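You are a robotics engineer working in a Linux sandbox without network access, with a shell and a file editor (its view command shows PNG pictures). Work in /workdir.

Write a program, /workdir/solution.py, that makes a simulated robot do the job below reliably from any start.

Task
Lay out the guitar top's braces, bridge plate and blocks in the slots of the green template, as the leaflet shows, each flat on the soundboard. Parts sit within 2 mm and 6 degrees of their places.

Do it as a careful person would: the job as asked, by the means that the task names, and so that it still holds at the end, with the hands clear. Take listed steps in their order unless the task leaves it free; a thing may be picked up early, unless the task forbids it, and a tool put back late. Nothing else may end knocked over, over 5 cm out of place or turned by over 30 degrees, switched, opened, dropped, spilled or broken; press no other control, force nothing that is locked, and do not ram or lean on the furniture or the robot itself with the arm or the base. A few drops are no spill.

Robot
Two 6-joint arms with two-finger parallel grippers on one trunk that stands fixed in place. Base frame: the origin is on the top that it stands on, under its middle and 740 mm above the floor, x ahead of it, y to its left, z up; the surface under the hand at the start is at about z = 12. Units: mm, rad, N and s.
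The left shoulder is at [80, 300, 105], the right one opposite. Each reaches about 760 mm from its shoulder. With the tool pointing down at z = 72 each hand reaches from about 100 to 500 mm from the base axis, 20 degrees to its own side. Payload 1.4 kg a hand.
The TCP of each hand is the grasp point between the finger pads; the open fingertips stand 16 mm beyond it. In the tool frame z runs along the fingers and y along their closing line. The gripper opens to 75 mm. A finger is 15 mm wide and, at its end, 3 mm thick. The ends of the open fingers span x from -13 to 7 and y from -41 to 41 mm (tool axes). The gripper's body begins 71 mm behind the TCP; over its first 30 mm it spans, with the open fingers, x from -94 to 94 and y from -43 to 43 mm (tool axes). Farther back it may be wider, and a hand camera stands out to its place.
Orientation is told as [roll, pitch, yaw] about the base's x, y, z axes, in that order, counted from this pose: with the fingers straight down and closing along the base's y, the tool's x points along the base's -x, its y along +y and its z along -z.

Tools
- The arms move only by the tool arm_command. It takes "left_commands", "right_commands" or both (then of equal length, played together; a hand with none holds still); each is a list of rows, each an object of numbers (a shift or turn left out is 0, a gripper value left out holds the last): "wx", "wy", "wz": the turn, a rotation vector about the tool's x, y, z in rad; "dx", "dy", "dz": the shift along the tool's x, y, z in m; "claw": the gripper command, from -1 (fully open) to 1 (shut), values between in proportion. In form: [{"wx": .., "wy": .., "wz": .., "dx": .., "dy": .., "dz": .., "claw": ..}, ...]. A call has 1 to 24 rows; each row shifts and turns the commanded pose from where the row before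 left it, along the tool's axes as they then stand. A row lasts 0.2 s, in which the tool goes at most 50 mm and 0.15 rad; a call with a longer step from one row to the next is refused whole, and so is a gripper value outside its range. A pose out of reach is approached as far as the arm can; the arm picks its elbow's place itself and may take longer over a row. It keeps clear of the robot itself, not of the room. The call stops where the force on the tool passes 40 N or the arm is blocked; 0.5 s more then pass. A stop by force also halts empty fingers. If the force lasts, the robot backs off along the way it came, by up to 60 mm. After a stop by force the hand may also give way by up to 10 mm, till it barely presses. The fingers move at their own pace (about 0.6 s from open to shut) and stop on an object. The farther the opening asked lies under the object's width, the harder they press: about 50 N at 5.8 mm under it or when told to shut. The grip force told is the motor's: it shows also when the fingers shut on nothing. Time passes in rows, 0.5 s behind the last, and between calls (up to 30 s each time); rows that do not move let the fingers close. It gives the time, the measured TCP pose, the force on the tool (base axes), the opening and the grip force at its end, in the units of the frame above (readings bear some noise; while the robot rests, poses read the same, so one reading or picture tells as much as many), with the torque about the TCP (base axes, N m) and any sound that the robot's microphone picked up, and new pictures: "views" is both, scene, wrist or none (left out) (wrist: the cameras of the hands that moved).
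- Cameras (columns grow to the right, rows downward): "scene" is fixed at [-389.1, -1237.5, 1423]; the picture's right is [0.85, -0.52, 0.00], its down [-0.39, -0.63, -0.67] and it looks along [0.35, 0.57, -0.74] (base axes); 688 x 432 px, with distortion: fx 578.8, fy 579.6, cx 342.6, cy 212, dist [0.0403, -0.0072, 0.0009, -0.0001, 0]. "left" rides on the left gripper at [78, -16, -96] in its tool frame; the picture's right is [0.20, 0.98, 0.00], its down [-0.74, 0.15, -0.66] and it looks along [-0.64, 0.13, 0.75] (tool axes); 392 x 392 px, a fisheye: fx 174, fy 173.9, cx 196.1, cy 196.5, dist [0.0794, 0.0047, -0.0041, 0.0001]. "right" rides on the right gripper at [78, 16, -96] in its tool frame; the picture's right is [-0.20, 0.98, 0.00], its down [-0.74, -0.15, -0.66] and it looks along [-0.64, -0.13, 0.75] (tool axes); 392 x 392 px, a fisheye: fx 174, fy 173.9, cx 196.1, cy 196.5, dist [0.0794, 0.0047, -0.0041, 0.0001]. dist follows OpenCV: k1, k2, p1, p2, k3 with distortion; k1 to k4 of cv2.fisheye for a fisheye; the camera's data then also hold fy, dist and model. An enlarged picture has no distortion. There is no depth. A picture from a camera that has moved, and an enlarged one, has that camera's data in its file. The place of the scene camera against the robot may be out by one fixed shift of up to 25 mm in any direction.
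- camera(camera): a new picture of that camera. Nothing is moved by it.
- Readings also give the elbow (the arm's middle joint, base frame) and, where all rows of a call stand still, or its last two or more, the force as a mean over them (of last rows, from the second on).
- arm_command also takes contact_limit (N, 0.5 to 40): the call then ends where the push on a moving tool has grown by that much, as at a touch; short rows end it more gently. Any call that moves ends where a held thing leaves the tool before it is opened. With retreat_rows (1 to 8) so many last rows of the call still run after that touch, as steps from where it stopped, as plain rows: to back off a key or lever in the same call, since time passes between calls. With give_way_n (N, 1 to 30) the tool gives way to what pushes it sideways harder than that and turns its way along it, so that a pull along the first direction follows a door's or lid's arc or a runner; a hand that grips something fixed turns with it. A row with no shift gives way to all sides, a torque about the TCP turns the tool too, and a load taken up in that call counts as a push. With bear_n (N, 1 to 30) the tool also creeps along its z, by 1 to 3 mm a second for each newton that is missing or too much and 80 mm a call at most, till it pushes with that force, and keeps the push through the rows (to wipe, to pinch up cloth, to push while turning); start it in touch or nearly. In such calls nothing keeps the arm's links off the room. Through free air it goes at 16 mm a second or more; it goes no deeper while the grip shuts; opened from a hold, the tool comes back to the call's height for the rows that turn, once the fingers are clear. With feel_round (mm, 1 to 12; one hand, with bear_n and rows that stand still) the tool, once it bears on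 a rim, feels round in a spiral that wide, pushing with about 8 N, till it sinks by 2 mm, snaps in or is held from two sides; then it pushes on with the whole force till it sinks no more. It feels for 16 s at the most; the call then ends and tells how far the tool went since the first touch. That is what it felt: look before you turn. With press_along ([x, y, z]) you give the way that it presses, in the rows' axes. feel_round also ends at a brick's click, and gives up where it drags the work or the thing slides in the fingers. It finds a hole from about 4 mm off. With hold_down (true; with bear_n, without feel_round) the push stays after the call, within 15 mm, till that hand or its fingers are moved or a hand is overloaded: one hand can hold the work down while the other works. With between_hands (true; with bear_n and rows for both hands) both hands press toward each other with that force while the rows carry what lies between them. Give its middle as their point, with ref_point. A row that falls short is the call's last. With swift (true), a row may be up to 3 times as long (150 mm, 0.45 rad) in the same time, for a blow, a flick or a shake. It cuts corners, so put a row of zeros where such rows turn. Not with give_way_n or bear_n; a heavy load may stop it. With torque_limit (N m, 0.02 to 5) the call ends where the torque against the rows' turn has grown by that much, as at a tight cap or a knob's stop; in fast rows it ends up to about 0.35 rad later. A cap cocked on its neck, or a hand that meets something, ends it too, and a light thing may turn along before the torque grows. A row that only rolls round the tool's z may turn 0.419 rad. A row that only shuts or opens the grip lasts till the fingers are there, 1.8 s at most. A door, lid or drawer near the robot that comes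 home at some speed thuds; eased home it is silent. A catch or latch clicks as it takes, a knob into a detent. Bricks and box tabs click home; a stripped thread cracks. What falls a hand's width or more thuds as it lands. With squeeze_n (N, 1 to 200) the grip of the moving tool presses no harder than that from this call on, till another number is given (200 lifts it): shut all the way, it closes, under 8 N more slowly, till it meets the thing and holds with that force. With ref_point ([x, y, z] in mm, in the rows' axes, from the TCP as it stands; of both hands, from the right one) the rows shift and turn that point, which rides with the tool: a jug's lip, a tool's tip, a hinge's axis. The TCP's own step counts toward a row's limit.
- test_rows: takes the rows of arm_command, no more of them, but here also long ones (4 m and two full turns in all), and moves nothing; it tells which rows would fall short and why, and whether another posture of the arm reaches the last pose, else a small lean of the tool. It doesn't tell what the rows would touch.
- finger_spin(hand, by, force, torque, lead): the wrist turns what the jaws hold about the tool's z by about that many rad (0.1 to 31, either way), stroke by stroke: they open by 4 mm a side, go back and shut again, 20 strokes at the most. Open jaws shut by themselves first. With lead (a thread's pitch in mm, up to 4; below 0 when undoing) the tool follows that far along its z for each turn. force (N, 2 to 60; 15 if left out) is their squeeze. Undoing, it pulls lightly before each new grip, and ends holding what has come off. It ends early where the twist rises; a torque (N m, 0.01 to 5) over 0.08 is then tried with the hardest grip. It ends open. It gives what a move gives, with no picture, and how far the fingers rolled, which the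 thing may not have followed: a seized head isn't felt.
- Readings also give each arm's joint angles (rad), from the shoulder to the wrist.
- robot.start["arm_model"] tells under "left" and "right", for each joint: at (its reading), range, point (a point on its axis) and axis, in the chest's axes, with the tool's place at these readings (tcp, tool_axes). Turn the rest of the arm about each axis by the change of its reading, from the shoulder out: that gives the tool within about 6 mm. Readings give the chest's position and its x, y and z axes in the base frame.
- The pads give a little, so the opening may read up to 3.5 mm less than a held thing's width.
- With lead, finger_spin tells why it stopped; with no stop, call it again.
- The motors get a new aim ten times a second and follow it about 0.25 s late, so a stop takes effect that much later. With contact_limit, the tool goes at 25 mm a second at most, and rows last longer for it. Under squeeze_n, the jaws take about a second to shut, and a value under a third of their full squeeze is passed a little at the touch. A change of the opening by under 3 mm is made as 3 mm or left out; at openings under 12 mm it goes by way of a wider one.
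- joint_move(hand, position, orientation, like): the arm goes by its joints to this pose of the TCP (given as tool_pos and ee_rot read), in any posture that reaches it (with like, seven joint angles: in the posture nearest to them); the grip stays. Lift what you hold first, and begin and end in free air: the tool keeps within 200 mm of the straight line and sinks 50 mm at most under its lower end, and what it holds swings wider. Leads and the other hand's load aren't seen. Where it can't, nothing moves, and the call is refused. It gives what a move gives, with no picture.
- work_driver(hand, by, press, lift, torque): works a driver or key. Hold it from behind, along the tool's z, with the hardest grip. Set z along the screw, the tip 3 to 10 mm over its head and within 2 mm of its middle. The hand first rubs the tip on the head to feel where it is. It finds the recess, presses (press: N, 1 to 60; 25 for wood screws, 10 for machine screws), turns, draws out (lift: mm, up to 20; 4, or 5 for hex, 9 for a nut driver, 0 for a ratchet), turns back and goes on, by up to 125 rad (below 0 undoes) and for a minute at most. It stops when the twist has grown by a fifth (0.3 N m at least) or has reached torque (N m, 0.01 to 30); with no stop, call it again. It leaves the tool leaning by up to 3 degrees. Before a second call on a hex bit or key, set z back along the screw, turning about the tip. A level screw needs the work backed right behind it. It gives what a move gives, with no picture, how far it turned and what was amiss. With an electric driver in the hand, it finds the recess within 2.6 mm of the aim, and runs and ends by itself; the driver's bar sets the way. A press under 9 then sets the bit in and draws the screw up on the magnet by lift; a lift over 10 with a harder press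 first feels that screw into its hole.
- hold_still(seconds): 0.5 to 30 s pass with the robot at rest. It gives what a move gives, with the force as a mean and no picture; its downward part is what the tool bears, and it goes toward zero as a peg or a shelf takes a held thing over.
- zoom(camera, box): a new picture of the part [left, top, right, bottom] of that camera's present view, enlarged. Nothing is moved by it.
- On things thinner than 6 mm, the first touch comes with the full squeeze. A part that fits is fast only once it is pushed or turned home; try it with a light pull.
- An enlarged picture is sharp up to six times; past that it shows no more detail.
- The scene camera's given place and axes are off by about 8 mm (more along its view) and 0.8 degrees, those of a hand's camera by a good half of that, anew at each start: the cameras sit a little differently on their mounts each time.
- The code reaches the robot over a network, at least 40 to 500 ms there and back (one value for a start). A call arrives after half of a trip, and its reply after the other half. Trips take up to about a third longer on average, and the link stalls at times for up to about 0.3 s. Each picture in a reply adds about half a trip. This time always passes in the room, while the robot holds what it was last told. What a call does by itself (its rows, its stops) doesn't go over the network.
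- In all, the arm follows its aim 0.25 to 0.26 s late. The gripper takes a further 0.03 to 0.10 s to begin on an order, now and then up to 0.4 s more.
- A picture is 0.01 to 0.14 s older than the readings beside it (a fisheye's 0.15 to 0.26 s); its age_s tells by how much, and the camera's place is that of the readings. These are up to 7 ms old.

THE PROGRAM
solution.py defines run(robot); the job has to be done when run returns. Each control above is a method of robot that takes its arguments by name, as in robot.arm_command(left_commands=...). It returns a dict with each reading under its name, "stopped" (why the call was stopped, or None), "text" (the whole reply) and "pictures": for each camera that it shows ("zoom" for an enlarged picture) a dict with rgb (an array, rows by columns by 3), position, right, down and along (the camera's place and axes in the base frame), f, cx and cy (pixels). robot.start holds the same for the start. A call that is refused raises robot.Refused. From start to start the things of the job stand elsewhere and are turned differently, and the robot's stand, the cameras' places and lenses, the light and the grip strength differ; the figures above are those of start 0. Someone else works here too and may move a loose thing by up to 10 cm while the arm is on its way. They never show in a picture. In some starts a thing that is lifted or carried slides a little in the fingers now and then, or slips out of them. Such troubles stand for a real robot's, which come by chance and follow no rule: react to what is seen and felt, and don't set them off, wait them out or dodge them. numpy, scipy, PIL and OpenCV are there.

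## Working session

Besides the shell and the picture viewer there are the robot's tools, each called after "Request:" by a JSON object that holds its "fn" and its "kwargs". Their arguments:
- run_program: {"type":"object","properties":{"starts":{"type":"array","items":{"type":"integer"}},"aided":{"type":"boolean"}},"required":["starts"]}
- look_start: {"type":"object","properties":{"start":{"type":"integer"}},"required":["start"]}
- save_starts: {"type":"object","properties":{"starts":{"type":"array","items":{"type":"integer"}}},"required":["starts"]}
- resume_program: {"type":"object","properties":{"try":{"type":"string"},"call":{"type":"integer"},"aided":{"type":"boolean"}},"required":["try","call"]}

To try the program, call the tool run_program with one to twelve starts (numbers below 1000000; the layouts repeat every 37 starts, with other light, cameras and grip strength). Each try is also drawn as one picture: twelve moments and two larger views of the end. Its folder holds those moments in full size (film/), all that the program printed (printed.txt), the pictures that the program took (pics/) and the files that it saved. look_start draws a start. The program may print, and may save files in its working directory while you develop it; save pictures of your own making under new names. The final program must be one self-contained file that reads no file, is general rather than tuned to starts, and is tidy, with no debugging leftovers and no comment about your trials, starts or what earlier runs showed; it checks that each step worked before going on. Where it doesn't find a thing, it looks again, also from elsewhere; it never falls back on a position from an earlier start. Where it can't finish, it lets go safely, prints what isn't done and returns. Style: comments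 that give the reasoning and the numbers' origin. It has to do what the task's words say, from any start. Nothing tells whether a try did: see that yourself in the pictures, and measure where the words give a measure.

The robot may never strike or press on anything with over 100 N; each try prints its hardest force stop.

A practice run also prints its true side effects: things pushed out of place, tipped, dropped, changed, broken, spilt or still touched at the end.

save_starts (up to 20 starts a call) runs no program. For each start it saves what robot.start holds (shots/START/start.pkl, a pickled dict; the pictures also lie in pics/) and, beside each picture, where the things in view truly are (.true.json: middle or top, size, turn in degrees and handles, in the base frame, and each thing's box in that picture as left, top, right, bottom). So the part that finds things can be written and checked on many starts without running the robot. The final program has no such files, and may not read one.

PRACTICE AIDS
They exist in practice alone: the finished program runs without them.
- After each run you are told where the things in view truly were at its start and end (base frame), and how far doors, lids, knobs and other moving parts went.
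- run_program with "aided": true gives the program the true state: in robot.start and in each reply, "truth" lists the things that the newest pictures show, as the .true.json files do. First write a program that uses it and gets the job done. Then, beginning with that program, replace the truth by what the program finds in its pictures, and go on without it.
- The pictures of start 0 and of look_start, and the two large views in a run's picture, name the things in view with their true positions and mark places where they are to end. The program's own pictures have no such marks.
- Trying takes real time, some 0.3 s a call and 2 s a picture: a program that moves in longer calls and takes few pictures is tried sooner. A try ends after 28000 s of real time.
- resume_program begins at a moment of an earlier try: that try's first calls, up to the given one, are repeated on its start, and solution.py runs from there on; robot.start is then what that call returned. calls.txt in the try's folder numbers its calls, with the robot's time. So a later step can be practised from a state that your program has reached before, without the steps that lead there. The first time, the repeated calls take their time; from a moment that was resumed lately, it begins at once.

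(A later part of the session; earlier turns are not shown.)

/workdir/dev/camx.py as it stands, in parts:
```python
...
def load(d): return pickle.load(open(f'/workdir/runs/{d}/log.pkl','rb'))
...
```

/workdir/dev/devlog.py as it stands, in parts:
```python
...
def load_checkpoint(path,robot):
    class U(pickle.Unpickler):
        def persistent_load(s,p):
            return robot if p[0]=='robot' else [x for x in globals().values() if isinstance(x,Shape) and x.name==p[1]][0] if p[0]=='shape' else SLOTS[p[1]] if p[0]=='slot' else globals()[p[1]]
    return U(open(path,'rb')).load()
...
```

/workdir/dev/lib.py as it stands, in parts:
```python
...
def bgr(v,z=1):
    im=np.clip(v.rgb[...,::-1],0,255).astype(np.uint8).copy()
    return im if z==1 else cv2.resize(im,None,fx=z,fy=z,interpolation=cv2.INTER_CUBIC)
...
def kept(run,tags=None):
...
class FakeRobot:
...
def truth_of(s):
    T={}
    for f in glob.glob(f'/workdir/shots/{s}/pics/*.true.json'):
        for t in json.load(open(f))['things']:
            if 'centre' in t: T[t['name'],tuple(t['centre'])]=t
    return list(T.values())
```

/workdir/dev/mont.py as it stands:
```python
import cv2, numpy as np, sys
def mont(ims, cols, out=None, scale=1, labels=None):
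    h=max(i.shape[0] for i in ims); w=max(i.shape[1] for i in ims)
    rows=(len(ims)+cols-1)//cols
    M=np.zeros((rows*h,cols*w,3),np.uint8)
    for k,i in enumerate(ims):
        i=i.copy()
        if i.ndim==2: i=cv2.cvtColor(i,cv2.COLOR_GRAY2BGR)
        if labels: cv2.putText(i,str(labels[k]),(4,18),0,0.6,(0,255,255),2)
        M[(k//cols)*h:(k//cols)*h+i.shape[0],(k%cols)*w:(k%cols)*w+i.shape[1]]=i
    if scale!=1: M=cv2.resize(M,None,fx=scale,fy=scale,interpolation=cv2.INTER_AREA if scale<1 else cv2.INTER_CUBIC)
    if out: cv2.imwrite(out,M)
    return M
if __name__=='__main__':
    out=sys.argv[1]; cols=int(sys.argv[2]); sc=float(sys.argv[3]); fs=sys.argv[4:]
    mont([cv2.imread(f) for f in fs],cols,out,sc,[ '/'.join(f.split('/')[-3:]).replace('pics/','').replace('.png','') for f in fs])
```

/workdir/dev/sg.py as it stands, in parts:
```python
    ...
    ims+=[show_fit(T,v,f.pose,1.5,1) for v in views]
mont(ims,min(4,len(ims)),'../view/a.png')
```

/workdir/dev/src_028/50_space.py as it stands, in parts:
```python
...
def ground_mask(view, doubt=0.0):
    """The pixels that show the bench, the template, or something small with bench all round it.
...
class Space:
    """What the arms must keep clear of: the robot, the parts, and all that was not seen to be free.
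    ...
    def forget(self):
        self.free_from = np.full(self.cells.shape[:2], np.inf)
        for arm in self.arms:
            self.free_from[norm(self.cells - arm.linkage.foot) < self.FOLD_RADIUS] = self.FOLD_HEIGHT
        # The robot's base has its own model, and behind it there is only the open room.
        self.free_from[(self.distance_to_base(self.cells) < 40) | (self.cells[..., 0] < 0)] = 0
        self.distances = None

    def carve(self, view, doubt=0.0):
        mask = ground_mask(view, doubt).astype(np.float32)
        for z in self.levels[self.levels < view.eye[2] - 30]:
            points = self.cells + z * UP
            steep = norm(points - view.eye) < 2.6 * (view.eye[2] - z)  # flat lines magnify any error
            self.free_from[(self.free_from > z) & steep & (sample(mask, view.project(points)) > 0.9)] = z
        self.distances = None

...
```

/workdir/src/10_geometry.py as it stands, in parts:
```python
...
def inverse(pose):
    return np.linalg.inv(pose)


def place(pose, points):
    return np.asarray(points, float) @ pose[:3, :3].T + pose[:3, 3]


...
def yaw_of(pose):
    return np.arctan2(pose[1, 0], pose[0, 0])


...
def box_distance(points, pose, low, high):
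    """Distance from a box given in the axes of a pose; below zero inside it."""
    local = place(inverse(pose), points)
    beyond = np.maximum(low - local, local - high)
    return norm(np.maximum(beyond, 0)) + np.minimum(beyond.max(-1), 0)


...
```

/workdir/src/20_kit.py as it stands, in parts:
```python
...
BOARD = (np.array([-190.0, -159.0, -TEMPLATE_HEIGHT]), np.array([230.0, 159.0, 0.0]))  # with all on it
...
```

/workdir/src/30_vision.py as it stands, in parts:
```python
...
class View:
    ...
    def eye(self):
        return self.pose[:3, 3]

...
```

```bash
cd /workdir && cat src/70* src/80*
```

```text
# ----------------------------------------------------------------------------------------------
# Taking a part up, laying it down and seating it
# ----------------------------------------------------------------------------------------------

CARRY_HEIGHT = 46.0  # of a carried part's underside: clear of the low things and the seated braces
FULL_PITCH = 0.14  # of a part as it enters its slot


def raised(tool, rise):
    """Tool poses drawn back along the fingers till they are so much higher."""
    return tool @ shift(z=rise / tool[..., 2, 2])


def lifted(pose):
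    """A part's poses at the carrying height over the given ones."""
    return shift(z=np.maximum(CARRY_HEIGHT - pose[..., 2, 3], 15)) @ pose


def squared(grip):
    """A part's pose in the tool's frame once flat pads have centred it and turned it straight."""
    across = np.array([0, np.sign(grip[1, 1]), 0])
    along = unit(grip[:3, 0] * [1, 0, 1])
    return frame(np.transpose([along, across, np.cross(along, across)]), grip[:3, 3] * [1, 0, 1])


def offsets(shape, seat, pose):
    """How far a part's corners lie from where they would in a seat, along the seat's axes."""
    return place(inverse(seat) @ pose, shape.corners) - shape.corners


def tipped(shape, end, side, x=0.0, y=0.0, z=0.0, roll=1.0, pitch=1.0):
    """Poses of a part, in its seat's frame, with the corner at one end and side (1 or -1) lowest.

    That corner lies x and y toward its walls and z higher than when seated. Roll and pitch count
    in full tilts: at these the corner hangs 2 mm under its neighbour, and the part's first 30 mm
    alone dip into the slot.
    """
    corner = shift(end * shape.length / 2, side * shape.width / 2)
    tilt = turn(1, end * pitch * FULL_PITCH) @ turn(0, -side * roll * min(0.28, 2 / shape.width))
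    return corner @ shift(end * x, side * y, z) @ tilt @ inverse(corner)


def insertion(shape, end, side, lever):
    """The poses at which a part, held `lever` mm from its leading end, is aimed to work it into its slot.

    The slot has half a mm of play and the arm errs by two. So the lowest corner is dipped in well
    away from the walls, and pushed against the side wall and then the end wall; the soft joints take
    up what is aimed too far (0.4 N for each mm). From there the part is let down flat and rocked.
    """
    dip = 1 + lever / 30  # a long part pivots between the pads, so it can be aimed deeper
    rim = SLOT_DEPTH - 2  # the corner's height while the other side lies on the rim
    level = (dip - 1) / lever / FULL_PITCH
    return tipped(shape, end, side, *np.transpose([
        (-3, -2, 7, 1, 1), (-3, -2, rim - 0.7 * dip, 1, 1), (-3, 8, rim - 1.2 * dip, 1, 1),
        (-3, 1, -dip, 0.5, 1), (7, 1, -dip, 0.3, 1), (3, 0.5, -dip - 1, 0.3, level),
        (1, -3, -1.5, -0.3, 0), (0, 3, -1.5, 0.3, 0), (0, 0, -3, 0, 0)]))


class Handler(Survey):
    def __init__(self, robot):
        super().__init__(robot)
        self.snags = []  # places where a grasp has failed

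    def view_part(self, arm, part, doubt):
        """An enlarged view of what shows of a part that may lie `doubt` mm off."""
        points = place(part.pose, part.shape.edge_points)
        points = points[View(arm.first_picture, arm).shows(points)]
        if len(points) < 10:
            raise Setback(f"the {part.shape.name} is out of sight")
        return arm.zoom(grown(points, doubt))

    def track(self, views, part, spread, wider=None):
        """Fit a part anew, near where it was; if that fits badly, search for it within the wider spread."""
        outline, wider = Silhouette(part.shape, self.solids(part)), np.array(wider or spread)
        fit = fit_edges(outline, views, part.pose, (4, 2.5, 1.5, 1, 0.6), spread)
        for _ in range(3):
            if fit.share < 0.85:
                starts = np.array([part.pose @ from_twist(twist) for twist in self.random.normal(size=(400, 6)) * wider])
                start = outline.search(views[-1], wood_masks(views[-1])[part.shape.wood], starts, wider / 2, self.random)
                other = fit_edges(outline, views, start, (3, 1.5, 1, 0.6), wider, part.pose)
                fit = other if other.error < 0.7 * fit.error else fit
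        keep('track', views[-1], part.shape, part.pose, fit, outline.solids)  #DEV
        log('track', part.shape.name, fit.share, fit.count, tw(inverse(part.pose) @ fit.pose).round(1), 'z', fit.pose[2, 3])  #DEV
        if fit.share < 0.5:
            raise Setback(f"the {part.shape.name} is not where it was")
        part.pose = fit.pose

    def track_held(self, arm, view, spread=None):
        """See how the part lies in the hand. The pads keep it straight, but it may slide between them."""
        askew = 0.05 if arm.part.shape.thin else 0.01
        self.track([view], arm.part, spread or (3, 0.3, 0.4, 0.02, 0.02, askew), spread or (6, 0.3, 4, 0.02, 0.15, askew))
        arm.grip = inverse(arm.tool) @ arm.part.pose

    def floor_under(self, point, margin=0.0):
        """The height of the bench, or of the work board or template if the point is within `margin` mm of it."""
        template = self.calibration.template_pose
        if cv2.pointPolygonTest(OUTLINE.astype(np.float32), place(inverse(template), point)[:2].tolist(), True) > -margin:
            return template[2, 3]
        return BOARD_HEIGHT if self.distance_to_board(point) < margin else 0.0

    def feel_floor(self, arm, part, grasp):
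        """Touch what lies under the fingertips, since pictures tell heights poorly. Gives the pose to shut them in."""
        shape, tool = part.shape, part.pose @ grasp.tool
        underside = place(part.pose, place(grasp.tool, (0, 0, FINGERTIP_Z)) * [1, 0, 0])
        served = shape.thin and not part.laid and not self.floor_under(underside)  # on or against its stand, whose rails may lie under a finger
        fingertips = place(tool, [(0, y * grasp.opening / 2, FINGERTIP_Z) for y in (-1, 1)])
        floors = [self.floor_under(tip, margin) for tip in fingertips for margin in (-3, 9)] + [STAND_HEIGHT] * int(served)
        on_bench = shift(z=-underside[2] - grasp.tips) @ tool
        if underside[2] > max(floors) + 6 or not arm.lower(shift(z=max(floors) + 4) @ on_bench, np.ptp(floors) + 9):
            return tool
        felt = (arm.tool - on_bench)[2, 3] + 0.3  # the hand bends by that much at a touch
        error = np.clip(felt - min(floors, key=lambda floor: abs(felt - floor)), -2, 3)
        log('floor at', felt, 'part', underside[2], floors)  #DEV
        known = not served and self.floor_under(underside) == 0
        part.pose = shift(z=error - known * underside[2]) @ part.pose
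        level = error + (not known) * underside[2]
        if level + shape.height - felt < 2:
            self.snags.append(underside)
            raise Setback(f"something lies under the fingers beside the {shape.name}")
        return shift(z=max(level + grasp.tips - 4 * served, felt + 0.6)) @ on_bench

    def pick(self, arm, part, grasp):
        shape = part.shape
        arm.open_to(grasp.opening)
        self.travel(arm, arm.solve(raised(part.pose @ grasp.tool, CARRY_HEIGHT)))
        arm.settle()
        self.track([self.view_part(arm, part, 12)], part, (5, 5, 1.5, 0.01, 0.01, 0.03))
        arm.glide(raised(part.pose @ grasp.tool, shape.height - grasp.tips + 3), rest=3)
        self.track([self.view_part(arm, part, 6)], part, (1, 1, 1, 0.005, 0.005, 0.02))
        tool = part.pose @ grasp.tool if shape.height > LOW_THINGS else self.feel_floor(arm, part, grasp)
        arm.reach(tool)
        arm.open_to(0)
        log('shut', arm.opening, tw(inverse(tool) @ arm.tool).round(1), DEV.reply[arm.side + '_grip_force'])  #DEV
        if not -3.6 < arm.opening - shape.width < (1.5 if grasp.square else 6):
            self.snags.append(tool[:3, 3])
            raise Setback(f"the fingers missed the {shape.name}")
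        arm.part, arm.grip = part, squared(inverse(arm.tool) @ part.pose) if grasp.square else grasp.grip
        part.laid = False
        arm.lift(lifted(arm.tool @ arm.grip) @ inverse(arm.grip) if grasp.square else raised(arm.tool, CARRY_HEIGHT))
        self.track_held(arm, self.view_part(arm, part, 10), None if grasp.square else (5, 1, 2, 0.2, 0.1, 0.05))

    def let_go(self, arm):
        arm.glide(arm.tool)  # takes the strain out of the arm, which would else jump as the fingers open
        arm.part = arm.grip = None
        arm.open_to(arm.opening + 8)
        arm.lift(raised(arm.tool, 35))

    def lay_down(self, arm, spot):
        part = arm.part
        self.travel(arm, arm.solve(lifted(spot) @ inverse(arm.grip)))
        arm.settle()
        touched = arm.lower(shift(z=7) @ spot @ inverse(arm.grip), 15)
        log('laid', touched, pp(inverse(spot) @ part.pose))  #DEV
        if not touched or part.pose[2, 3] > 14:
            raise Setback(f"the {part.shape.name} did not come down on the bench")
        self.let_go(arm)
        part.pose, part.laid = flat_pose(*part.pose[:3, 3] * [1, 1, 0.5], yaw_of(part.pose)), True

    def sight_seat(self, arm, seat):
        """See the held part and the template from one place. Gives the seat, told in the template's frame, as seen."""
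        views = [arm.look(), self.view_part(arm, arm.part, 15)]
        self.track_held(arm, views[1])
        return self.sight_template(views).pose @ seat

    def insert(self, arm, seat, end, side):
        """Work the held part into a seat, told in the base frame, with one corner first."""
        part, shape = arm.part, arm.part.shape
        # Set down askew on the rims first: that lays it level in the hand and tells its height.
        if shape is not UPPER_CROSS and arm.lower(seat @ shift(-3 * end, -2 * side, SLOT_DEPTH + 3) @ inverse(arm.grip), 7):
            rest = inverse(seat) @ part.pose
            held = place(rest, inverse(arm.grip)[:3, 3] * [1, 0, 0])
            log('rim at', held[2], pp(rest))  #DEV
            if abs(held[2] - SLOT_DEPTH) < 3:
                arm.grip = inverse(arm.tool) @ seat @ flat_pose(*rest[:2, 3], SLOT_DEPTH - 0.3, yaw_of(rest))
        tools = seat @ insertion(shape, end, side, shape.length / 2 - end * inverse(arm.grip)[0, 3]) @ inverse(arm.grip)
        c = np.array([(1, 1, 0), (-1, 1, 0)]) * shape.size / 2 * (end, side, 1)  #DEV
        def show(tag): log(tag, ((place(inverse(seat) @ arm.tool @ arm.grip, c) - c) * (end, side, 1)).round(1), 'F', (arm.force @ seat[:3, :3] * (end, side, 1)).round())  #DEV
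        arm.glide(tools[0], pace=6)
        arm.glide(*tools[1:3], pace=2)
        show('side')  #DEV
        arm.glide(*tools[3:5], pace=2)
        show('end')  #DEV
        arm.glide(*tools[5:], pace=1.5)
        show('home')  #DEV

    def is_home(self, arm, seat, seen, leniency):
        """Whether the held part is in a seat, told in the template's frame and as it was seen."""
        held = inverse(arm.grip)[:3, 3] * [1, 0, 0]
        if arm.part.shape.thin:
            seen = self.sight_template([arm.look()]).pose @ seat
        off = place(inverse(seen) @ arm.part.pose, held) - held
        log('OFF', arm.part.shape.name, off.round(1), arm.force)  #DEV
        # The fingertips meet the template before a thin part is down; it sinks in when let go.
        return (abs(off[:2]) - leniency < (2.2, 1)).all() if arm.part.shape.thin else off[2] - leniency < 0.7

    def seat_part(self, arm, seat):
        """Carry the held part to a seat, told in the template's frame, and leave it there."""
        part, seen = arm.part, self.calibration.template_pose @ seat
        hover = shift(z=24 if part.shape is UPPER_CROSS else 12)
        self.travel(arm, arm.solve(lifted(seen) @ inverse(arm.grip)))
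        # The end on the camera's side leads first, since it is seen best.
        for attempt, (end, side) in enumerate(((1, -1), (1, 1), (1, -1), (-1, -1), (1, 1))):
            arm.glide(hover @ seen @ inverse(arm.grip), pace=8)
            arm.settle()
            seen = self.sight_seat(arm, seat)
            self.insert(arm, seen, end * np.sign(arm.grip[0, 0]), -1 if part.shape is BRIDGE_PLATE else side)
            if self.is_home(arm, seat, seen, 0.15 * attempt):
                self.let_go(arm)
                part.pose = self.calibration.template_pose @ seat
                return
        raise Setback(f"the {part.shape.name} does not go into its slot")

    def inspect(self, part, seat):
        """Look at a part from aslant, and from other sides if it seems amiss. Tells whether it sits in the seat."""
        template, views = self.calibration.template_pose, []
        ends = place(template @ seat, np.outer((-0.5, 0.5), (part.shape.length, 0, 0)))
        for slant, lengthwise in ((0.8, 0.5), (-0.5, 0.5), (0, 0)):
            with contextlib.suppress(Setback):
                arm = self.look_with_either(part.corners, 170 + 0.3 * part.shape.length, self.side_view(*ends, slant, lengthwise))
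                view = arm.zoom(grown(part.corners, 25))
                view.move(template @ inverse(self.sight_template([arm.look(), view]).pose))
                views.append(view)
                self.track(views, part, (0.4, 0.3, 2, 0.1, 0.05, 0.005) if len(views) == 1 else (3, 3, 3, 0.2, 0.1, 0.03))
                off = abs(offsets(part.shape, template @ seat, part.pose)).max(0)
                log('INSPECT', part.shape.name, off.round(1), truth_near(part))  #DEV
                if (off < (2, 2, 2.4)).all():  # a corner that is caught on the rim lies 4 mm high
                    return True
        return False


# ----------------------------------------------------------------------------------------------
# The job
# ----------------------------------------------------------------------------------------------

class Job(Handler):
    RELAY_COST = 3.0  # laying a part down and taking it anew, in the units of a grasp's cost

    def feasible(self, arm, tools, opening, part, floor=-5.0):
        """Which stacks of tool poses (poses by ways) the arm can take without meeting anything."""
        postures = arm.solve(tools)
        good = (arm.linkage.room(postures) > 0.05).all(0)
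        for posture in postures:
            if good.any():
                good[good] = self.space.clearance(arm, posture[good], opening, part, floor=floor) > 2
        return good

    def can_take(self, arm, part, pose, grasps):
        tools = pose @ grasps.tool
        away = np.where(grasps.square[:, None, None], lifted(pose) @ grasps.tool, tools)
        good = self.feasible(arm, np.array([raised(tools, CARRY_HEIGHT), tools, away]), part.shape.width + 14, part)
        failures = (norm(tools[:, None, :2, 3] - np.reshape(self.snags, (-1, 3))[:, :2]) < 14).sum(1)
        return good & (failures == failures[good].min(initial=99))

    def can_put(self, arm, part, pose, grips):
        return self.feasible(arm, np.array([pose, lifted(pose)])[:, None] @ inverse(grips), part.shape.width + 8, part)

    def ways_to_seat(self, part, slot):
        """For each arm and each way round that the part may lie: the grasps with which it can be seated."""
        grasps, ways = grasps_of(part.shape, True), []
        tools = np.array([tipped(part.shape, end, side, 4, 4) for end in (1, -1) for side in (1, -1)])[:, None] @ grasps.tool
        for arm, seat in itertools.product(self.arms, slot.seats):
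            pose = self.calibration.template_pose @ seat
            reached = grasps[self.feasible(arm, pose @ tools, part.shape.width, part, None)]
            ways.append((arm, seat, reached[self.can_put(arm, part, pose, reached.grip)]))
        return ways

    def best_way(self, part, pose, ways):
        """The cost, arm, seat and grasp of the best of the ways that begin with the part in this pose."""
        return min(((grasp.cost, arm, seat, grasp) for arm, seat, grasps in ways
                    for grasp in grasps[self.can_take(arm, part, pose, grasps)][:1]),
                   key=lambda way: way[0], default=(np.inf, None, None, None))

    def free_spots(self, part):
        """Poses for a part on bare bench, and a cost for how tight it is there."""
        cells, shape = self.space.cells, part.shape
        vacated = (part.lowest < 4) & (shape.distance(place(inverse(part.pose), cells + 3 * UP)) < 18)
        room = np.minimum.reduce([distance_transform_edt(self.bare | vacated, Space.CELL) - Space.CELL / 2, self.distance_to_board(cells),
                                  self.space.distance_to_parts(cells, part), self.space.distance_to_base(cells) - 10])
        reach = np.min([norm(cells - arm.linkage.foot) for arm in self.arms], 0)
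        near = (170 < reach) & (reach < 560) & (norm(cells) > 175) & (cells[..., 0] > 20)  # the robot keeps a hand off its own body
        middles = self.random.permutation(cells[(room > shape.width / 2 + 12) & near])[:1200]
        yaws = np.arange(36) * np.pi / 18 + self.random.uniform(0, 1, (len(middles), 1))
        spots = flat_pose(middles[:, :1], middles[:, 1:2], 0, yaws).reshape(-1, 4, 4)
        index = (place_each(spots, shape.outline) - Space.CORNER)[..., :2] / Space.CELL
        margins = map_coordinates(room, np.moveaxis(index, -1, 0), order=1).min(1)
        chosen = self.random.permutation(np.flatnonzero(margins > 12))[:2500]
        return spots[chosen], (np.maximum(30 - margins[chosen], 0) / 10) ** 2

    def plan_relay(self, part, ways, holds):
        """Where to lay a part so that it can be seated from there, or at least lies handier.

        `holds` are the arms with the grasps that they can take it by. Gives cost, arm, grasp and spot.
        """
        spots, tightness = self.free_spots(part)

        def cheapest(arm, grasps):
            grasps = grasps[np.unique(np.geomspace(1, len(grasps), 40).round().astype(int)) - 1]
            reached = arm.linkage.room(arm.solve(lifted(spots)[:, None] @ inverse(grasps.grip))) > 0.2
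            return np.where(reached.any(1), grasps.cost[reached.argmax(1)], np.inf), grasps[reached.argmax(1)]

        onward = 100 + np.max([norm(spots[:, :3, 3] - arm.linkage.foot) for arm in self.arms], 0) / 20
        for arm, _, grasps in ways:
            if len(grasps):
                onward = np.minimum(onward, cheapest(arm, grasps)[0])
        onward += tightness + norm(spots[:, :3, 3] - part.middle) / 500 + self.RELAY_COST
        plans = [(cost / 2 + rest, arm, grasp, spot) for arm, grasps in holds if len(grasps)
                 for cost, grasp, rest, spot in zip(*cheapest(arm, grasps), onward, spots) if cost < np.inf]
        plans.sort(key=lambda plan: plan[0])
        fallback = (np.inf, None, None, None)
        for cost, arm, grasp, spot in plans[:20] + plans[20:400:5]:
            if self.can_put(arm, part, spot, grasp.grip[None])[0]:
                if self.best_way(part, spot, ways)[0] < cost:
                    return cost, arm, grasp, spot
                fallback = min(fallback, (cost + 100, arm, grasp, spot), key=lambda plan: plan[0])
        return fallback

    def plan(self, part, slot):
        """The next carry toward the slot: arm, grasp, and either the seat or a spot on the bench."""
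        ways, fine = self.ways_to_seat(part, slot), part.laid or not part.shape.thin
        cost, arm, seat, grasp = self.best_way(part, part.pose, ways if fine else [])
        if cost > self.RELAY_COST + 1:
            for square in (True, False)[not fine:]:
                grasps = grasps_of(part.shape, square)
                relay = self.plan_relay(part, ways, [(arm, grasps[self.can_take(arm, part, part.pose, grasps)]) for arm in self.arms])
                if relay[0] < cost:
                    log('plan relay', part.shape.name, cost, relay[0], relay[1].side, square, relay[2].cost, pp(relay[3]))  #DEV
                    return relay[1], relay[2], None, relay[3]
                if arm is not None:
                    break
        if arm is None:
            raise Setback(f"no way to take the {part.shape.name}")
        log('plan direct', part.shape.name, cost, arm.side, pp(grasp.grip))  #DEV
        return arm, grasp, seat, None

    def advance(self, part, slot):
        """Carry a part once: into its slot if that can be done, else to a better place on the bench."""
        for _ in range(4):
            arm, grasp, seat, spot = self.plan(part, slot)
            if seat is not None or self.is_free(part, spot):
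                break
        else:
            raise Setback(f"no room to lay the {part.shape.name} down")
        self.pick(arm, part, grasp)
        if seat is None:
            self.lay_down(arm, spot)
        else:
            self.seat_part(arm, seat)
            part.slot = slot if self.inspect(part, seat) else None

    def is_free(self, part, spot):
        """Look whether a spot is still bare."""
        cells = self.space.cells
        covered = self.bare & (part.shape.distance(place(inverse(spot), cells)) < 3)
        self.take_in(self.look_with_either(place(spot, part.shape.corners), 230).look())
        return self.bare[covered].all()

    def lose(self, part):
        """Forget a part and what was seen of the bench round it."""
        self.parts.remove(part)
        self.bare &= part.shape.distance(place(inverse(part.pose), self.space.cells)) > 30
        self.seen_from[norm(self.space.cells - part.middle * [1, 1, 0]) < 130] = np.inf
        self.examined = [patch for patch in self.examined if norm(patch.middle - part.middle) > 200]
        self.patches = []

    def free_hands(self):
        """After a setback: lay down what is still held, and lift the hands."""
        for arm in self.arms:
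            if arm.part is not None and arm.opening < arm.part.shape.width - 4:
                arm.part = arm.grip = None
            if arm.part is not None:
                part, held = arm.part, np.rec.array([(np.eye(4), arm.grip, 0, 0, 0, False)], GRASP)
                arm.lift(lifted(part.pose) @ inverse(arm.grip))
                spot = self.plan_relay(part, [], [(arm, held)])[3]
                if spot is None:
                    raise Setback(f"no room to lay the {part.shape.name} down")
                self.lay_down(arm, spot)
            elif arm.tool[2, 3] < 75:
                self.let_go(arm)

    def fill(self, slot):
        """Get a part into a slot, starting afresh from what is seen after each setback."""
        near, setbacks = None, 0
        for _ in range(10):
            part = None
            try:
                log('=====', SLOTS.index(slot), slot.shape.name)  #DEV
                self.free_hands()
                if not self.loose(slot):
                    self.search([slot.shape], near)
                if not self.loose(slot):
                    return
                part = self.loose(slot)[0]
                self.arms[0].send([self.arms[0].aim]); checkpoint(self)  #DEV
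                self.advance(part, slot)
                if part.slot is slot:
                    return
            except Setback as setback:
                log('SETBACK', setback)  #DEV
                if part is not None and all(arm.part is not part or arm.opening < part.shape.width - 4 for arm in self.arms):
                    near = part.middle
                    self.lose(part)
                setbacks += 1
                if setbacks > 2:
                    return

    def loose(self, slot):
        """The known parts that would fit a slot and sit in none, the nearest first."""
        seat = self.calibration.template_pose @ slot.seat
        return sorted((part for part in self.parts if part.shape is slot.shape and part.slot is None),
                      key=lambda part: norm(seat[:3, 3] - part.middle))

    def open_slots(self):
        return [slot for slot in SLOTS if all(part.slot is not slot for part in self.parts)]


def run(robot):
    job = restore(robot)[0]  #DEV
    if job is None:  #DEV
        job = Job(robot)
        job.begin()
        job.search(SHAPES)
        compare(job.parts)  #DEV
    for slot in job.open_slots():
        job.fill(slot)
    for arm in job.arms:
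        job.park(arm)
    print("Not done:", [slot.shape.name for slot in job.open_slots()])
```

```bash
cd /workdir && cat build.py dev/devlog.py dev/lib.py dev/ed.py dev/sum.sh dev/s.sh dev/w.sh; ls runs | tail -30; df -h . | tail -1
```

```text
"""python build.py [experiment.py] -> solution.py ; python build.py final -> without the DEV lines"""
import glob,sys,re
text=''.join(open(f).read() for f in sorted(glob.glob('/workdir/src/*.py')))
arg=sys.argv[1] if len(sys.argv)>1 else ''
if arg=='final':
    text=''.join(l for l in text.splitlines(True) if '#DEV' not in l)
else:
    text+='\n'+open('/workdir/dev/devlog.py').read()
    if arg: text+='\n'+open(arg).read()
    text+='\nrun=dev_wrap(run)\n'
compile(text,'solution.py','exec')
open('/workdir/solution.py','w').write(text); print(len(text.splitlines()),'lines')
import pickle,time,traceback,copy,os,sys,json
np.set_printoptions(suppress=True,linewidth=200,precision=2)
class DEV: refused=0; limit=9000; calls=0; pics=0; truth={}; kept=[]; t0=time.time(); f=None; reply=None; clock=0; job=None
def tw(p): return to_twist(p)*[1,1,1,57.3,57.3,57.3]
def pp(p): return np.r_[p[:3,3],Rotation.from_matrix(p[:3,:3]).as_euler('xyz',degrees=True)].round(1)
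def log(*a):
    if DEV.f is None: DEV.f=open('log.txt','w')
    print(f'[{DEV.calls}]',*[round(float(x),2) if isinstance(x,(float,np.floating)) else ' '.join(str(x).split()).replace('[ ','[') for x in a],file=DEV.f,flush=True)
def keep(tag,*a):
    def slim(x):
        if isinstance(x,(list,tuple)): return [slim(y) for y in x]
        if isinstance(x,View): return {'view':{k:v for k,v in x.__dict__.items() if k in('size','focal','centre','lens','dist','pose','gripper','side','q','opening','tool','number')}}
        if isinstance(x,Shape): return {'shape':x.name}
        if isinstance(x,Fit): return {'fit':x.__dict__}
        return x
    with open('kept.pkl','ab') as f: pickle.dump((tag,DEV.calls,slim(a)),f)
class Spy:
    def __init__(s,robot):
        s.r=robot; s.start=robot.start; s.Refused=robot.Refused; s.see(robot.start)
    def see(s,r):
        DEV.reply=r; DEV.clock=r.get('clock',DEV.clock)
        for n,p in (r.get('pictures') or {}).items(): p['number']=f'{DEV.calls:03d}_{n}'; DEV.pics+=1; os.makedirs('my',exist_ok=True); cv2.imwrite('my/'+p['number']+'.png',p['rgb'][...,::-1])
        t=r.get('truth')
        if t:
            t=t if isinstance(t,list) else t.get('things',[])
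            DEV.last_truth=t
    def __getattr__(s,name):
        def call(**kw):
            if time.time()-DEV.t0>DEV.limit or os.path.exists('/workdir/STOP'): raise RuntimeError('real time is up')
            try: r=getattr(s.r,name)(**kw)
            except s.Refused as e:
                DEV.refused+=1; log('REFUSED',str(e)[:300])
                if DEV.refused>30: raise RuntimeError('too many refusals')
                raise
            DEV.calls+=1; s.see(r)
            if r.get('stopped'): log('STOPPED',r['stopped'][:200])
            if 'sound' in r.get('text','').lower() or 'heard' in r.get('text','').lower(): log('SOUND',[l for l in r['text'].splitlines() if 'sound' in l.lower() or 'heard' in l.lower()])
            return r
        return call
def dev_wrap(fn):
    def wrapped(robot):
        DEV.t0=time.time(); c0=time.process_time()
        pickle.dump(robot.start,open('start.pkl','wb'))
        try: fn(Spy(robot))
        except Exception: log(traceback.format_exc()); print(traceback.format_exc()[-900:])
        finally: log('end: pics',DEV.pics,'clock',DEV.clock,'real',time.time()-DEV.t0,'cpu',time.process_time()-c0)
    return wrapped
def true_parts(truth):
    out=[]
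    for t in truth:
        for s in SHAPES:
            if s.name==t['name']:
                out.append(Part(s,flat_pose(*t['centre'][:2],max(0,t['centre'][2]-s.height/2),np.radians(t['yaw'])+(np.pi/2 if s.wood=='red' else 0)))); out[-1].truth=t
    return out
def checkpoint(job,**extra):
    class P(pickle.Pickler):
        def persistent_id(s,o):
            if isinstance(o,Spy): return ('robot',)
            if isinstance(o,Shape): return ('shape',o.name)
            if isinstance(o,Slot): return ('slot',SLOTS.index(o))
            if isinstance(o,type) and globals().get(o.__name__) is o and o.__module__==Spy.__module__: return ('class',o.__name__)
    os.makedirs('cp',exist_ok=True)
    with open(f'cp/{DEV.calls}.pkl','wb') as f: P(f).dump((job,extra,DEV.calls,DEV.clock))
    open('cp/index.txt','a').write(f'{DEV.calls} {DEV.clock} {DEV.reply["left_tool_pos"][0]} {DEV.reply["right_tool_pos"][0]}\n'); log('CHECKPOINT')
def load_checkpoint(path,robot):
    class U(pickle.Unpickler):
        def persistent_load(s,p):
            return robot if p[0]=='robot' else [x for x in globals().values() if isinstance(x,Shape) and x.name==p[1]][0] if p[0]=='shape' else SLOTS[p[1]] if p[0]=='slot' else globals()[p[1]]
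    return U(open(path,'rb')).load()
def restore(robot):
    import glob
    st=robot.start
    if st['clock']<1: return None,None
    best=[]
    for f in sorted(glob.glob('/workdir/runs/*/cp/index.txt'))[::-1]:
        for l in open(f):
            n,c,a,b=l.split(); best.append((round(abs(float(c)-st['clock'])/10+abs(float(a)-st['left_tool_pos'][0])+abs(float(b)-st['right_tool_pos'][0]),3),len(best),f.replace('index.txt',n+'.pkl')))
    d,_,path=min(best); job,extra,DEV.calls,_=load_checkpoint(path,robot); log('restored',path,d); job.__class__=Job; return job,extra
def layout_truth():
    import glob,re
    s=int(re.search(r'start(\d+)',os.getcwd()).group(1))%37; T={}
    for f in glob.glob(f'/workdir/shots/{s}/pics/*.true.json'):
        for t in json.load(open(f))['things']:
            if 'centre' in t: T[t['name'],tuple(t['centre'])]=t
    return true_parts(list(T.values()))
def compare(parts):
    T=layout_truth()
    for p in parts:
        t=min((t for t in T if t.shape is p.shape),key=lambda t:norm(t.middle-p.middle),default=None)
        if t: log('FOUND',p.shape.name,(p.middle-t.middle).round(),round(np.degrees(wrap(yaw_of(p.pose)-yaw_of(t.pose)))),pp(p.pose)[3:5])
def truth_near(part):
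    p=min((p for p in true_parts(getattr(DEV,'last_truth',[])) if p.shape is part.shape),key=lambda p:norm(p.middle-part.middle),default=None)
    return p and (p.truth['tilt'],p.truth['foot_top_z'][0]-15,p.truth['foot_top_z'][1]-15-int(part.shape.height))
import glob,pickle,sys,json,time
sys.path.insert(0,'/workdir/dev')
for f in sorted(glob.glob('/workdir/src/*.py')):
    exec(compile(open(f).read(),f,'exec'))
from mont import mont
np.set_printoptions(suppress=True,linewidth=170,precision=2)
def start(s): return pickle.load(open(f'/workdir/shots/{s}/start.pkl','rb'))
def bgr(v,z=1):
    im=np.clip(v.rgb[...,::-1],0,255).astype(np.uint8).copy()
    return im if z==1 else cv2.resize(im,None,fx=z,fy=z,interpolation=cv2.INTER_CUBIC)
def dots(im,px,col,z=1,r=0):
    for p in px:
        if np.isfinite(p).all() and abs(p).max()<1e4: cv2.circle(im,((p+.5)*z-.5).round().astype(int),r,col,-1)
def show_fit(target,v,pose,reach=1,z=2,im=None):
    im=bgr(v,z) if im is None else im
    P,n,px,sc=find_edges(target,v,pose,reach); u=v.project(place(pose,P)); ok=abs(dot(u-px,n))<3.5*np.hypot(.15,.1*sc)
    dots(im,u[ok],(255,0,0),z,1); dots(im,u[~ok],(0,0,255),z,1); dots(im,px[~ok],(0,255,255),z,0); return im
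exec(open('/workdir/dev/devlog.py').read())
def log(*a): print(*[round(float(x),2) if isinstance(x,(float,np.floating)) else x for x in a])
def keep(*a): pass
def kept(run,tags=None):
    d=glob.glob(f'/workdir/runs/{run}')[0]; out=[]
    def fat(x):
        if isinstance(x,list): return [fat(y) for y in x]
        if isinstance(x,dict) and 'view' in x:
            v=View.__new__(View); v.__dict__.update(x['view']); v.rgb=cv2.imread(f"{d}/my/{v.number}.png")[...,::-1].astype(np.float32); return v
        if isinstance(x,dict) and 'shape' in x: return [s for s in SHAPES+[SPACER] if s.name==x['shape']][0]
        if isinstance(x,dict) and 'fit' in x: f=Fit(None); f.__dict__.update(x['fit']); return f
        return x
    with open(d+'/kept.pkl','rb') as f:
        while True:
            try: tag,n,a=pickle.load(f)
            except EOFError: break
            if tags is None or (tags(tag,n) if callable(tags) else tag in tags): out.append((tag,n,*fat(a)))
    return out
def show_map(m):
    im=cv2.applyColorMap(np.clip(np.nan_to_num(m,posinf=400)/400*255,0,255).astype(np.uint8),cv2.COLORMAP_JET)[::-1,::-1]
    return cv2.resize(im,None,fx=3.39,fy=3.11,interpolation=cv2.INTER_NEAREST)
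class FakeRobot:
    class Refused(Exception): pass
    def __init__(s,st): s.start=st
def rstart(run): return pickle.load(open(glob.glob(f'/workdir/runs/{run}')[0]+'/start.pkl','rb'))
def truth_of(s):
    T={}
    for f in glob.glob(f'/workdir/shots/{s}/pics/*.true.json'):
        for t in json.load(open(f))['things']:
            if 'centre' in t: T[t['name'],tuple(t['centre'])]=t
    return list(T.values())
import glob
def sub(f,a,b):
    f=glob.glob(f'/workdir/src/{f}*')[0] if f[0].isdigit() else f
    s=open(f).read(); assert s.count(a)>=1,(f,a); open(f,'w').write(s.replace(a,b,1))
def cut(f,a,b,new=''):
    """replace from a up to (not including) b"""
    f=glob.glob(f'/workdir/src/{f}*')[0] if f[0].isdigit() else f
    s=open(f).read(); i=s.index(a); j=s.index(b,i+1) if b else len(s); open(f,'w').write(s[:i]+new+s[j:])
# sh dev/sum.sh RUN : setbacks and stops, compactly
for d in /workdir/runs/$1*; do echo "== ${d##*/}"; grep -E "^\[[0-9]+\] (=====|SETB|REFUS|stop|Trace)" $d/log.txt | awk '/=====/{slot=$3; next} /SETBACK the .* arm was stopped/{next} {n=$1; $1=""; gsub(/SETBACK|stopped in row [0-9]+|; the commanded.*| the| brace| hand/,""); k=slot":"substr($0,1,70); if(k==last){c++} else {if(last!="")printf "%s%s%s; ",f,last,(c>1?" x"c:""); last=k; c=1; f=n}} END{print f last (c>1?" x"c:"")}'; done
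# sh dev/s.sh RUN [pattern] [width]
for d in /workdir/runs/$1*; do echo $d; grep -E "^\[[0-9]+\] (${2:-=====|plan|OFF|INSPECT|laid|SETB|Trace|STOP|SOUND|end:})" $d/log.txt | sed 's/np.float64//g' | cut -c1-${3:-130}; done
# sh w.sh RUN from to [exclude]
awk -F'[][]' -v a=$2 -v b=$3 '$2>=a && $2<=b' /workdir/runs/$1/log.txt | grep -v -E "box|CHECKP${4:+|$4}" | sed 's/dq \[[^]]*\]//; s/np.float64//g' | cut -c1-${5:-120}
019_start0
020_start0
020_start7
021_start0
021_start7
022_start0
022_start7
023_start0
024_start0
024_start7
025_start11
025_start18
026_start11
026_start18
027_start1
027_start15
027_start23
027_start33
028_start10
028_start12
028_start13
028_start14
028_start16
028_start17
028_start2
028_start20
028_start21
028_start6
028_start8
028_start9
/dev/vda        252G   11G   71G  14% /
```

View /workdir/start0/pics/000_scene.png

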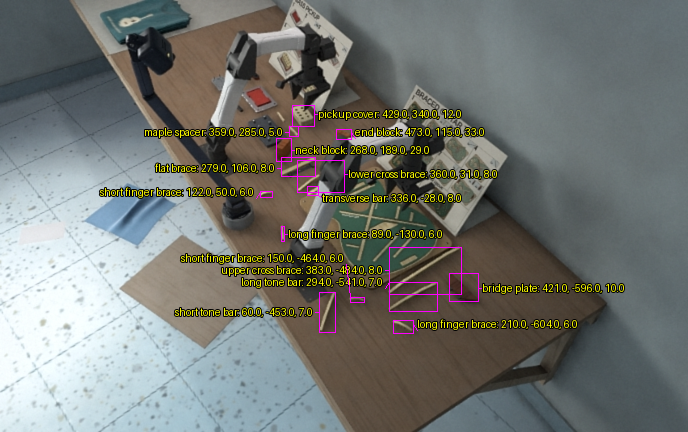

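```bash
cd /workdir && grep -h -E "^\[[0-9]+\] stop " runs/02[78]_*/log.txt | sed 's/^\[[0-9]*\] //; s/[0-9][0-9.]*/N/g' | sort | uniq -c | sort -rn | cut -c1-330; cat dev/t27.py; for d in runs/028_*; do tail -1 $d/log.txt; done
```

```text
     13 stop stopped in row N (right hand): the arm was blocked; the commanded pose is now the measured one
      6 stop row N (row N: the arm would meet the robot's body; short by N mm and N rad)
      4 stop stopped in row N (right hand): the arm was blocked (hand on something outside); the commanded pose is now the measured one
      4 stop stopped in row N (left hand): the held thing left the tool; the commanded pose is now the measured one
      4 stop row N (row N: joint N at its end (N is at the shoulder); short by N mm and N rad)
      2 stop stopped in row N (right hand): the held thing left the tool; the commanded pose is now the measured one
      2 stop stopped in row N (right hand): the arm was blocked (forearm on something outside); the commanded pose is now the measured one
      1 stop stopped in row N (left hand): the arm was blocked (arm near the robot's body); the commanded pose is now the measured one
from lib import *
for p in sorted(glob.glob(f'/workdir/runs/{sys.argv[1]}*/log.txt')):
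  run=p.split('/')[3]
  if "stop " not in open(p).read(): continue
  for t,n,side,a0,a1,q,aims,F,text in kept(run,lambda t,n:t=='send'):
    if "robot's body" not in text and 'blocked' not in text: continue
    cps=sorted(int(os.path.basename(c)[:-4]) for c in glob.glob(f'/workdir/runs/{run}/cp/*.pkl'))
    job=load_checkpoint(f'/workdir/runs/{run}/cp/{max([cps[0]]+[c for c in cps if c<=n])}.pkl',FakeRobot(None))[0]
    arm=job.arms[side=='right']
    _, shoulder, elbow, forearm, w, tool = arm.linkage.frames(q)
    b=hand_balls(10); P=place(tool,b[:,:3])
    own=segment_distance(P,shoulder[:3,3],elbow[:3,3])-50-b[:,3]; base=job.space.distance_to_base(P)-b[:,3]
    print(run,n,side,'body' if 'body' in text else 'out',q,'own',own.min().round(),own.argmin(),'base',base.min().round(),base.argmin(),P[base.argmin()].round(),'\n     tool',pp(arm.frames(q)[-1]),'el',elbow[:3,3].round(),'fa',forearm[:3,3].round(),'mot',place(forearm,WRIST_MOTOR).round(),'F',F,[l for l in text.splitlines() if 'leant' in l])
[1348] end: pics 289 clock 2562.3 real 1759.92 cpu 142.05
[1241] end: pics 249 clock 2307.2 real 1592.24 cpu 64.78
[445] end: pics 116 clock 899.3 real 633.08 cpu 43.37
[1120] end: pics 229 clock 1990.0 real 1355.28 cpu 62.16
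[1764] end: pics 357 clock 3526.6 real 2376.22 cpu 206.36
[1066] end: pics 221 clock 2006.8 real 1328.41 cpu 64.89
[1184] end: pics 240 clock 2314.6 real 1613.41 cpu 98.42
[1423] end: pics 280 clock 2871.9 real 1881.71 cpu 105.82
[1263] end: pics 253 clock 2466.4 real 1656.57 cpu 69.03
[1224] end: pics 243 clock 2591.0 real 1696.54 cpu 65.64
[1134] end: pics 234 clock 2122.5 real 1460.91 cpu 73.48
[1276] end: pics 241 clock 2756.7 real 1781.95 cpu 66.93
```

```bash
cd /workdir/dev && cat > t28.py <<'E'
from lib import *
for s in range(37):
    T=truth_of(s)
    if s==0: print(sorted({t['name'] for t in T}))
    tp=[t for t in T if 'template' in t['name']]
    lf=[t for t in T if 'leaflet' in t['name'] or 'card' in t['name']]
    if s==0: print(tp,lf)
E
python t28.py | cut -c1-1500; python -c "
import pickle; t=pickle.load(open('templates.pkl','rb')); print(type(t), len(t))"; cat t26.py | head -40
```

```text
['bridge plate', 'end block', 'flat brace', 'long finger brace', 'long tone bar', 'lower cross brace', 'maple spacer', 'neck block', 'pickup cover', 'pole piece', 'short finger brace', 'short tone bar', 'transverse bar', 'upper cross brace']
[] []
<class 'dict'> 37
from lib import *
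for sh in (SHORT_FINGER,END_BLOCK,BRIDGE_PLATE,LOWER_CROSS,FLAT_BRACE):
    print(sh.name,len(usual_rests(sh)),[(s.up.astype(int).tolist(),float(s.length),float(s.width),len(grasps_of(s,False))) for s in sh.stances])
g=grasps_of(LONG_FINGER.stances[1],False); g=g[g.square&(abs(g.pitch-np.radians(50))<.01)]
for x in g: print(place(x.tool,[(-5,0,16),(7,0,16),(78,0,-96)]),x.opening)
g=grasps_of(LONG_FINGER.stances[3],False); g=g[g.square&(abs(g.pitch-np.radians(-30))<.01)]
for x in g: print(place(x.tool,[(-5,0,16),(7,0,16),(78,0,-96)]),x.opening)
```

```bash
cd /workdir/dev && cat > t28.py <<'E'
from lib import *
ims=[]
for d in sorted(glob.glob('/workdir/runs/02[78]_*')):
    cps=sorted(int(os.path.basename(c)[:-4]) for c in glob.glob(d+'/cp/*.pkl'))
    job=load_checkpoint(f'{d}/cp/{cps[0]}.pkl',FakeRobot(None))[0]
    T=job.calibration.template_pose
    side=np.sign(T[0,1])
    g=np.stack([*np.meshgrid(np.arange(-450,451,3.),side*np.arange(560,-100,-3.)),np.zeros((220,301))],-1)
    idx=(place(T,g)-Space.CORNER)[...,:2]/10
    m=map_coordinates(np.nan_to_num(job.space.free_from,posinf=400),np.moveaxis(idx,-1,0),order=0,mode='nearest')
    im=cv2.applyColorMap(np.clip(m/400*255,0,255).astype(np.uint8),cv2.COLORMAP_JET)
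    im[abs(box_distance(g-[0,0,9],np.eye(4),*BOARD))<2]=255
    cv2.putText(im,d.split('start')[1]+' %d'%np.degrees(yaw_of(T)),(5,210),0,.5,(255,255,255))
    ims.append(im)
cv2.imwrite('../view/a.png',np.vstack([np.hstack(ims[i:i+4]) for i in range(0,16,4)]))
E
rm -f ../view/a.png; python t28.py
```

```text
(no output)
```

View /workdir/view/a.png

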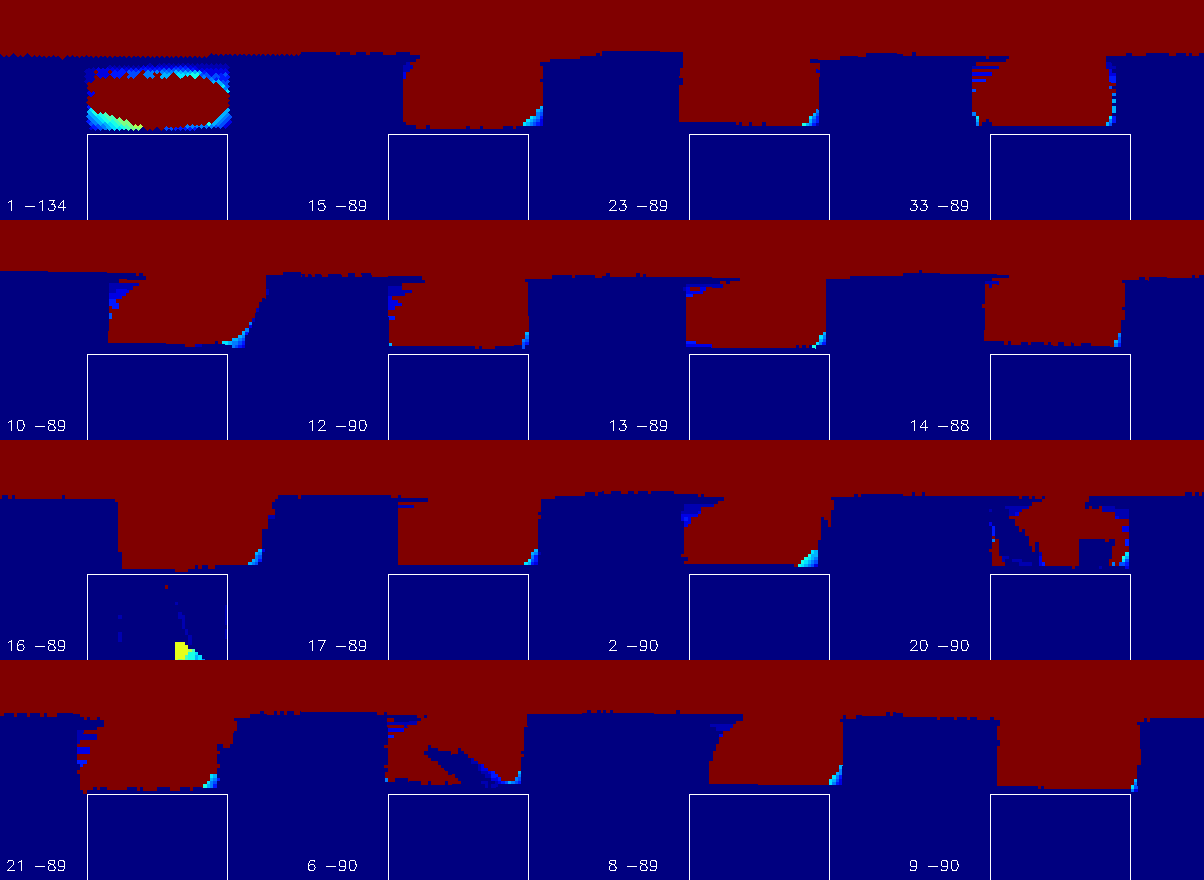

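```bash
cd /workdir/dev && grep -l "forearm on" ../runs/02[78]_*/log.txt; ls ../runs/028_start20/pics | head -8; cat > t29.py <<'E'
from lib import *
out=[]
for run in sys.argv[1:]:
    d=glob.glob(f'/workdir/runs/{run}')[0]
    cps=sorted(int(os.path.basename(c)[:-4]) for c in glob.glob(d+'/cp/*.pkl'))
    job=load_checkpoint(f'{d}/cp/{cps[0]}.pkl',FakeRobot(None))[0]
    T=job.calibration.template_pose; sp=job.space
    L=place(inverse(T),sp.cells); box=(abs(L[...,0]-20)<150)&(L[...,1]>220)&(L[...,1]<340)
    for t,n,v in kept(run,['sweep']):
        sp.forget(); sp.carve(v); k=(sp.free_from[box]<60).sum()
        if k>5:
            print(run,v.number,k); im=bgr(v); m=ground_mask(v); im2=im.copy(); im2[m]=im2[m]//2+np.array([0,0,120],np.uint8); out.append(np.vstack([im,im2]))
cv2.imwrite('../view/a.png',np.hstack(out[:4]))
E
rm -f ../view/a.png; python t29.py 028_start20 028_start6
```

```text
../runs/027_start1/log.txt
000_left.json
000_left.png
000_right.json
000_right.png
000_scene.json
000_scene.png
002_zoom.json
002_zoom.png
028_start20 031_right 38
```

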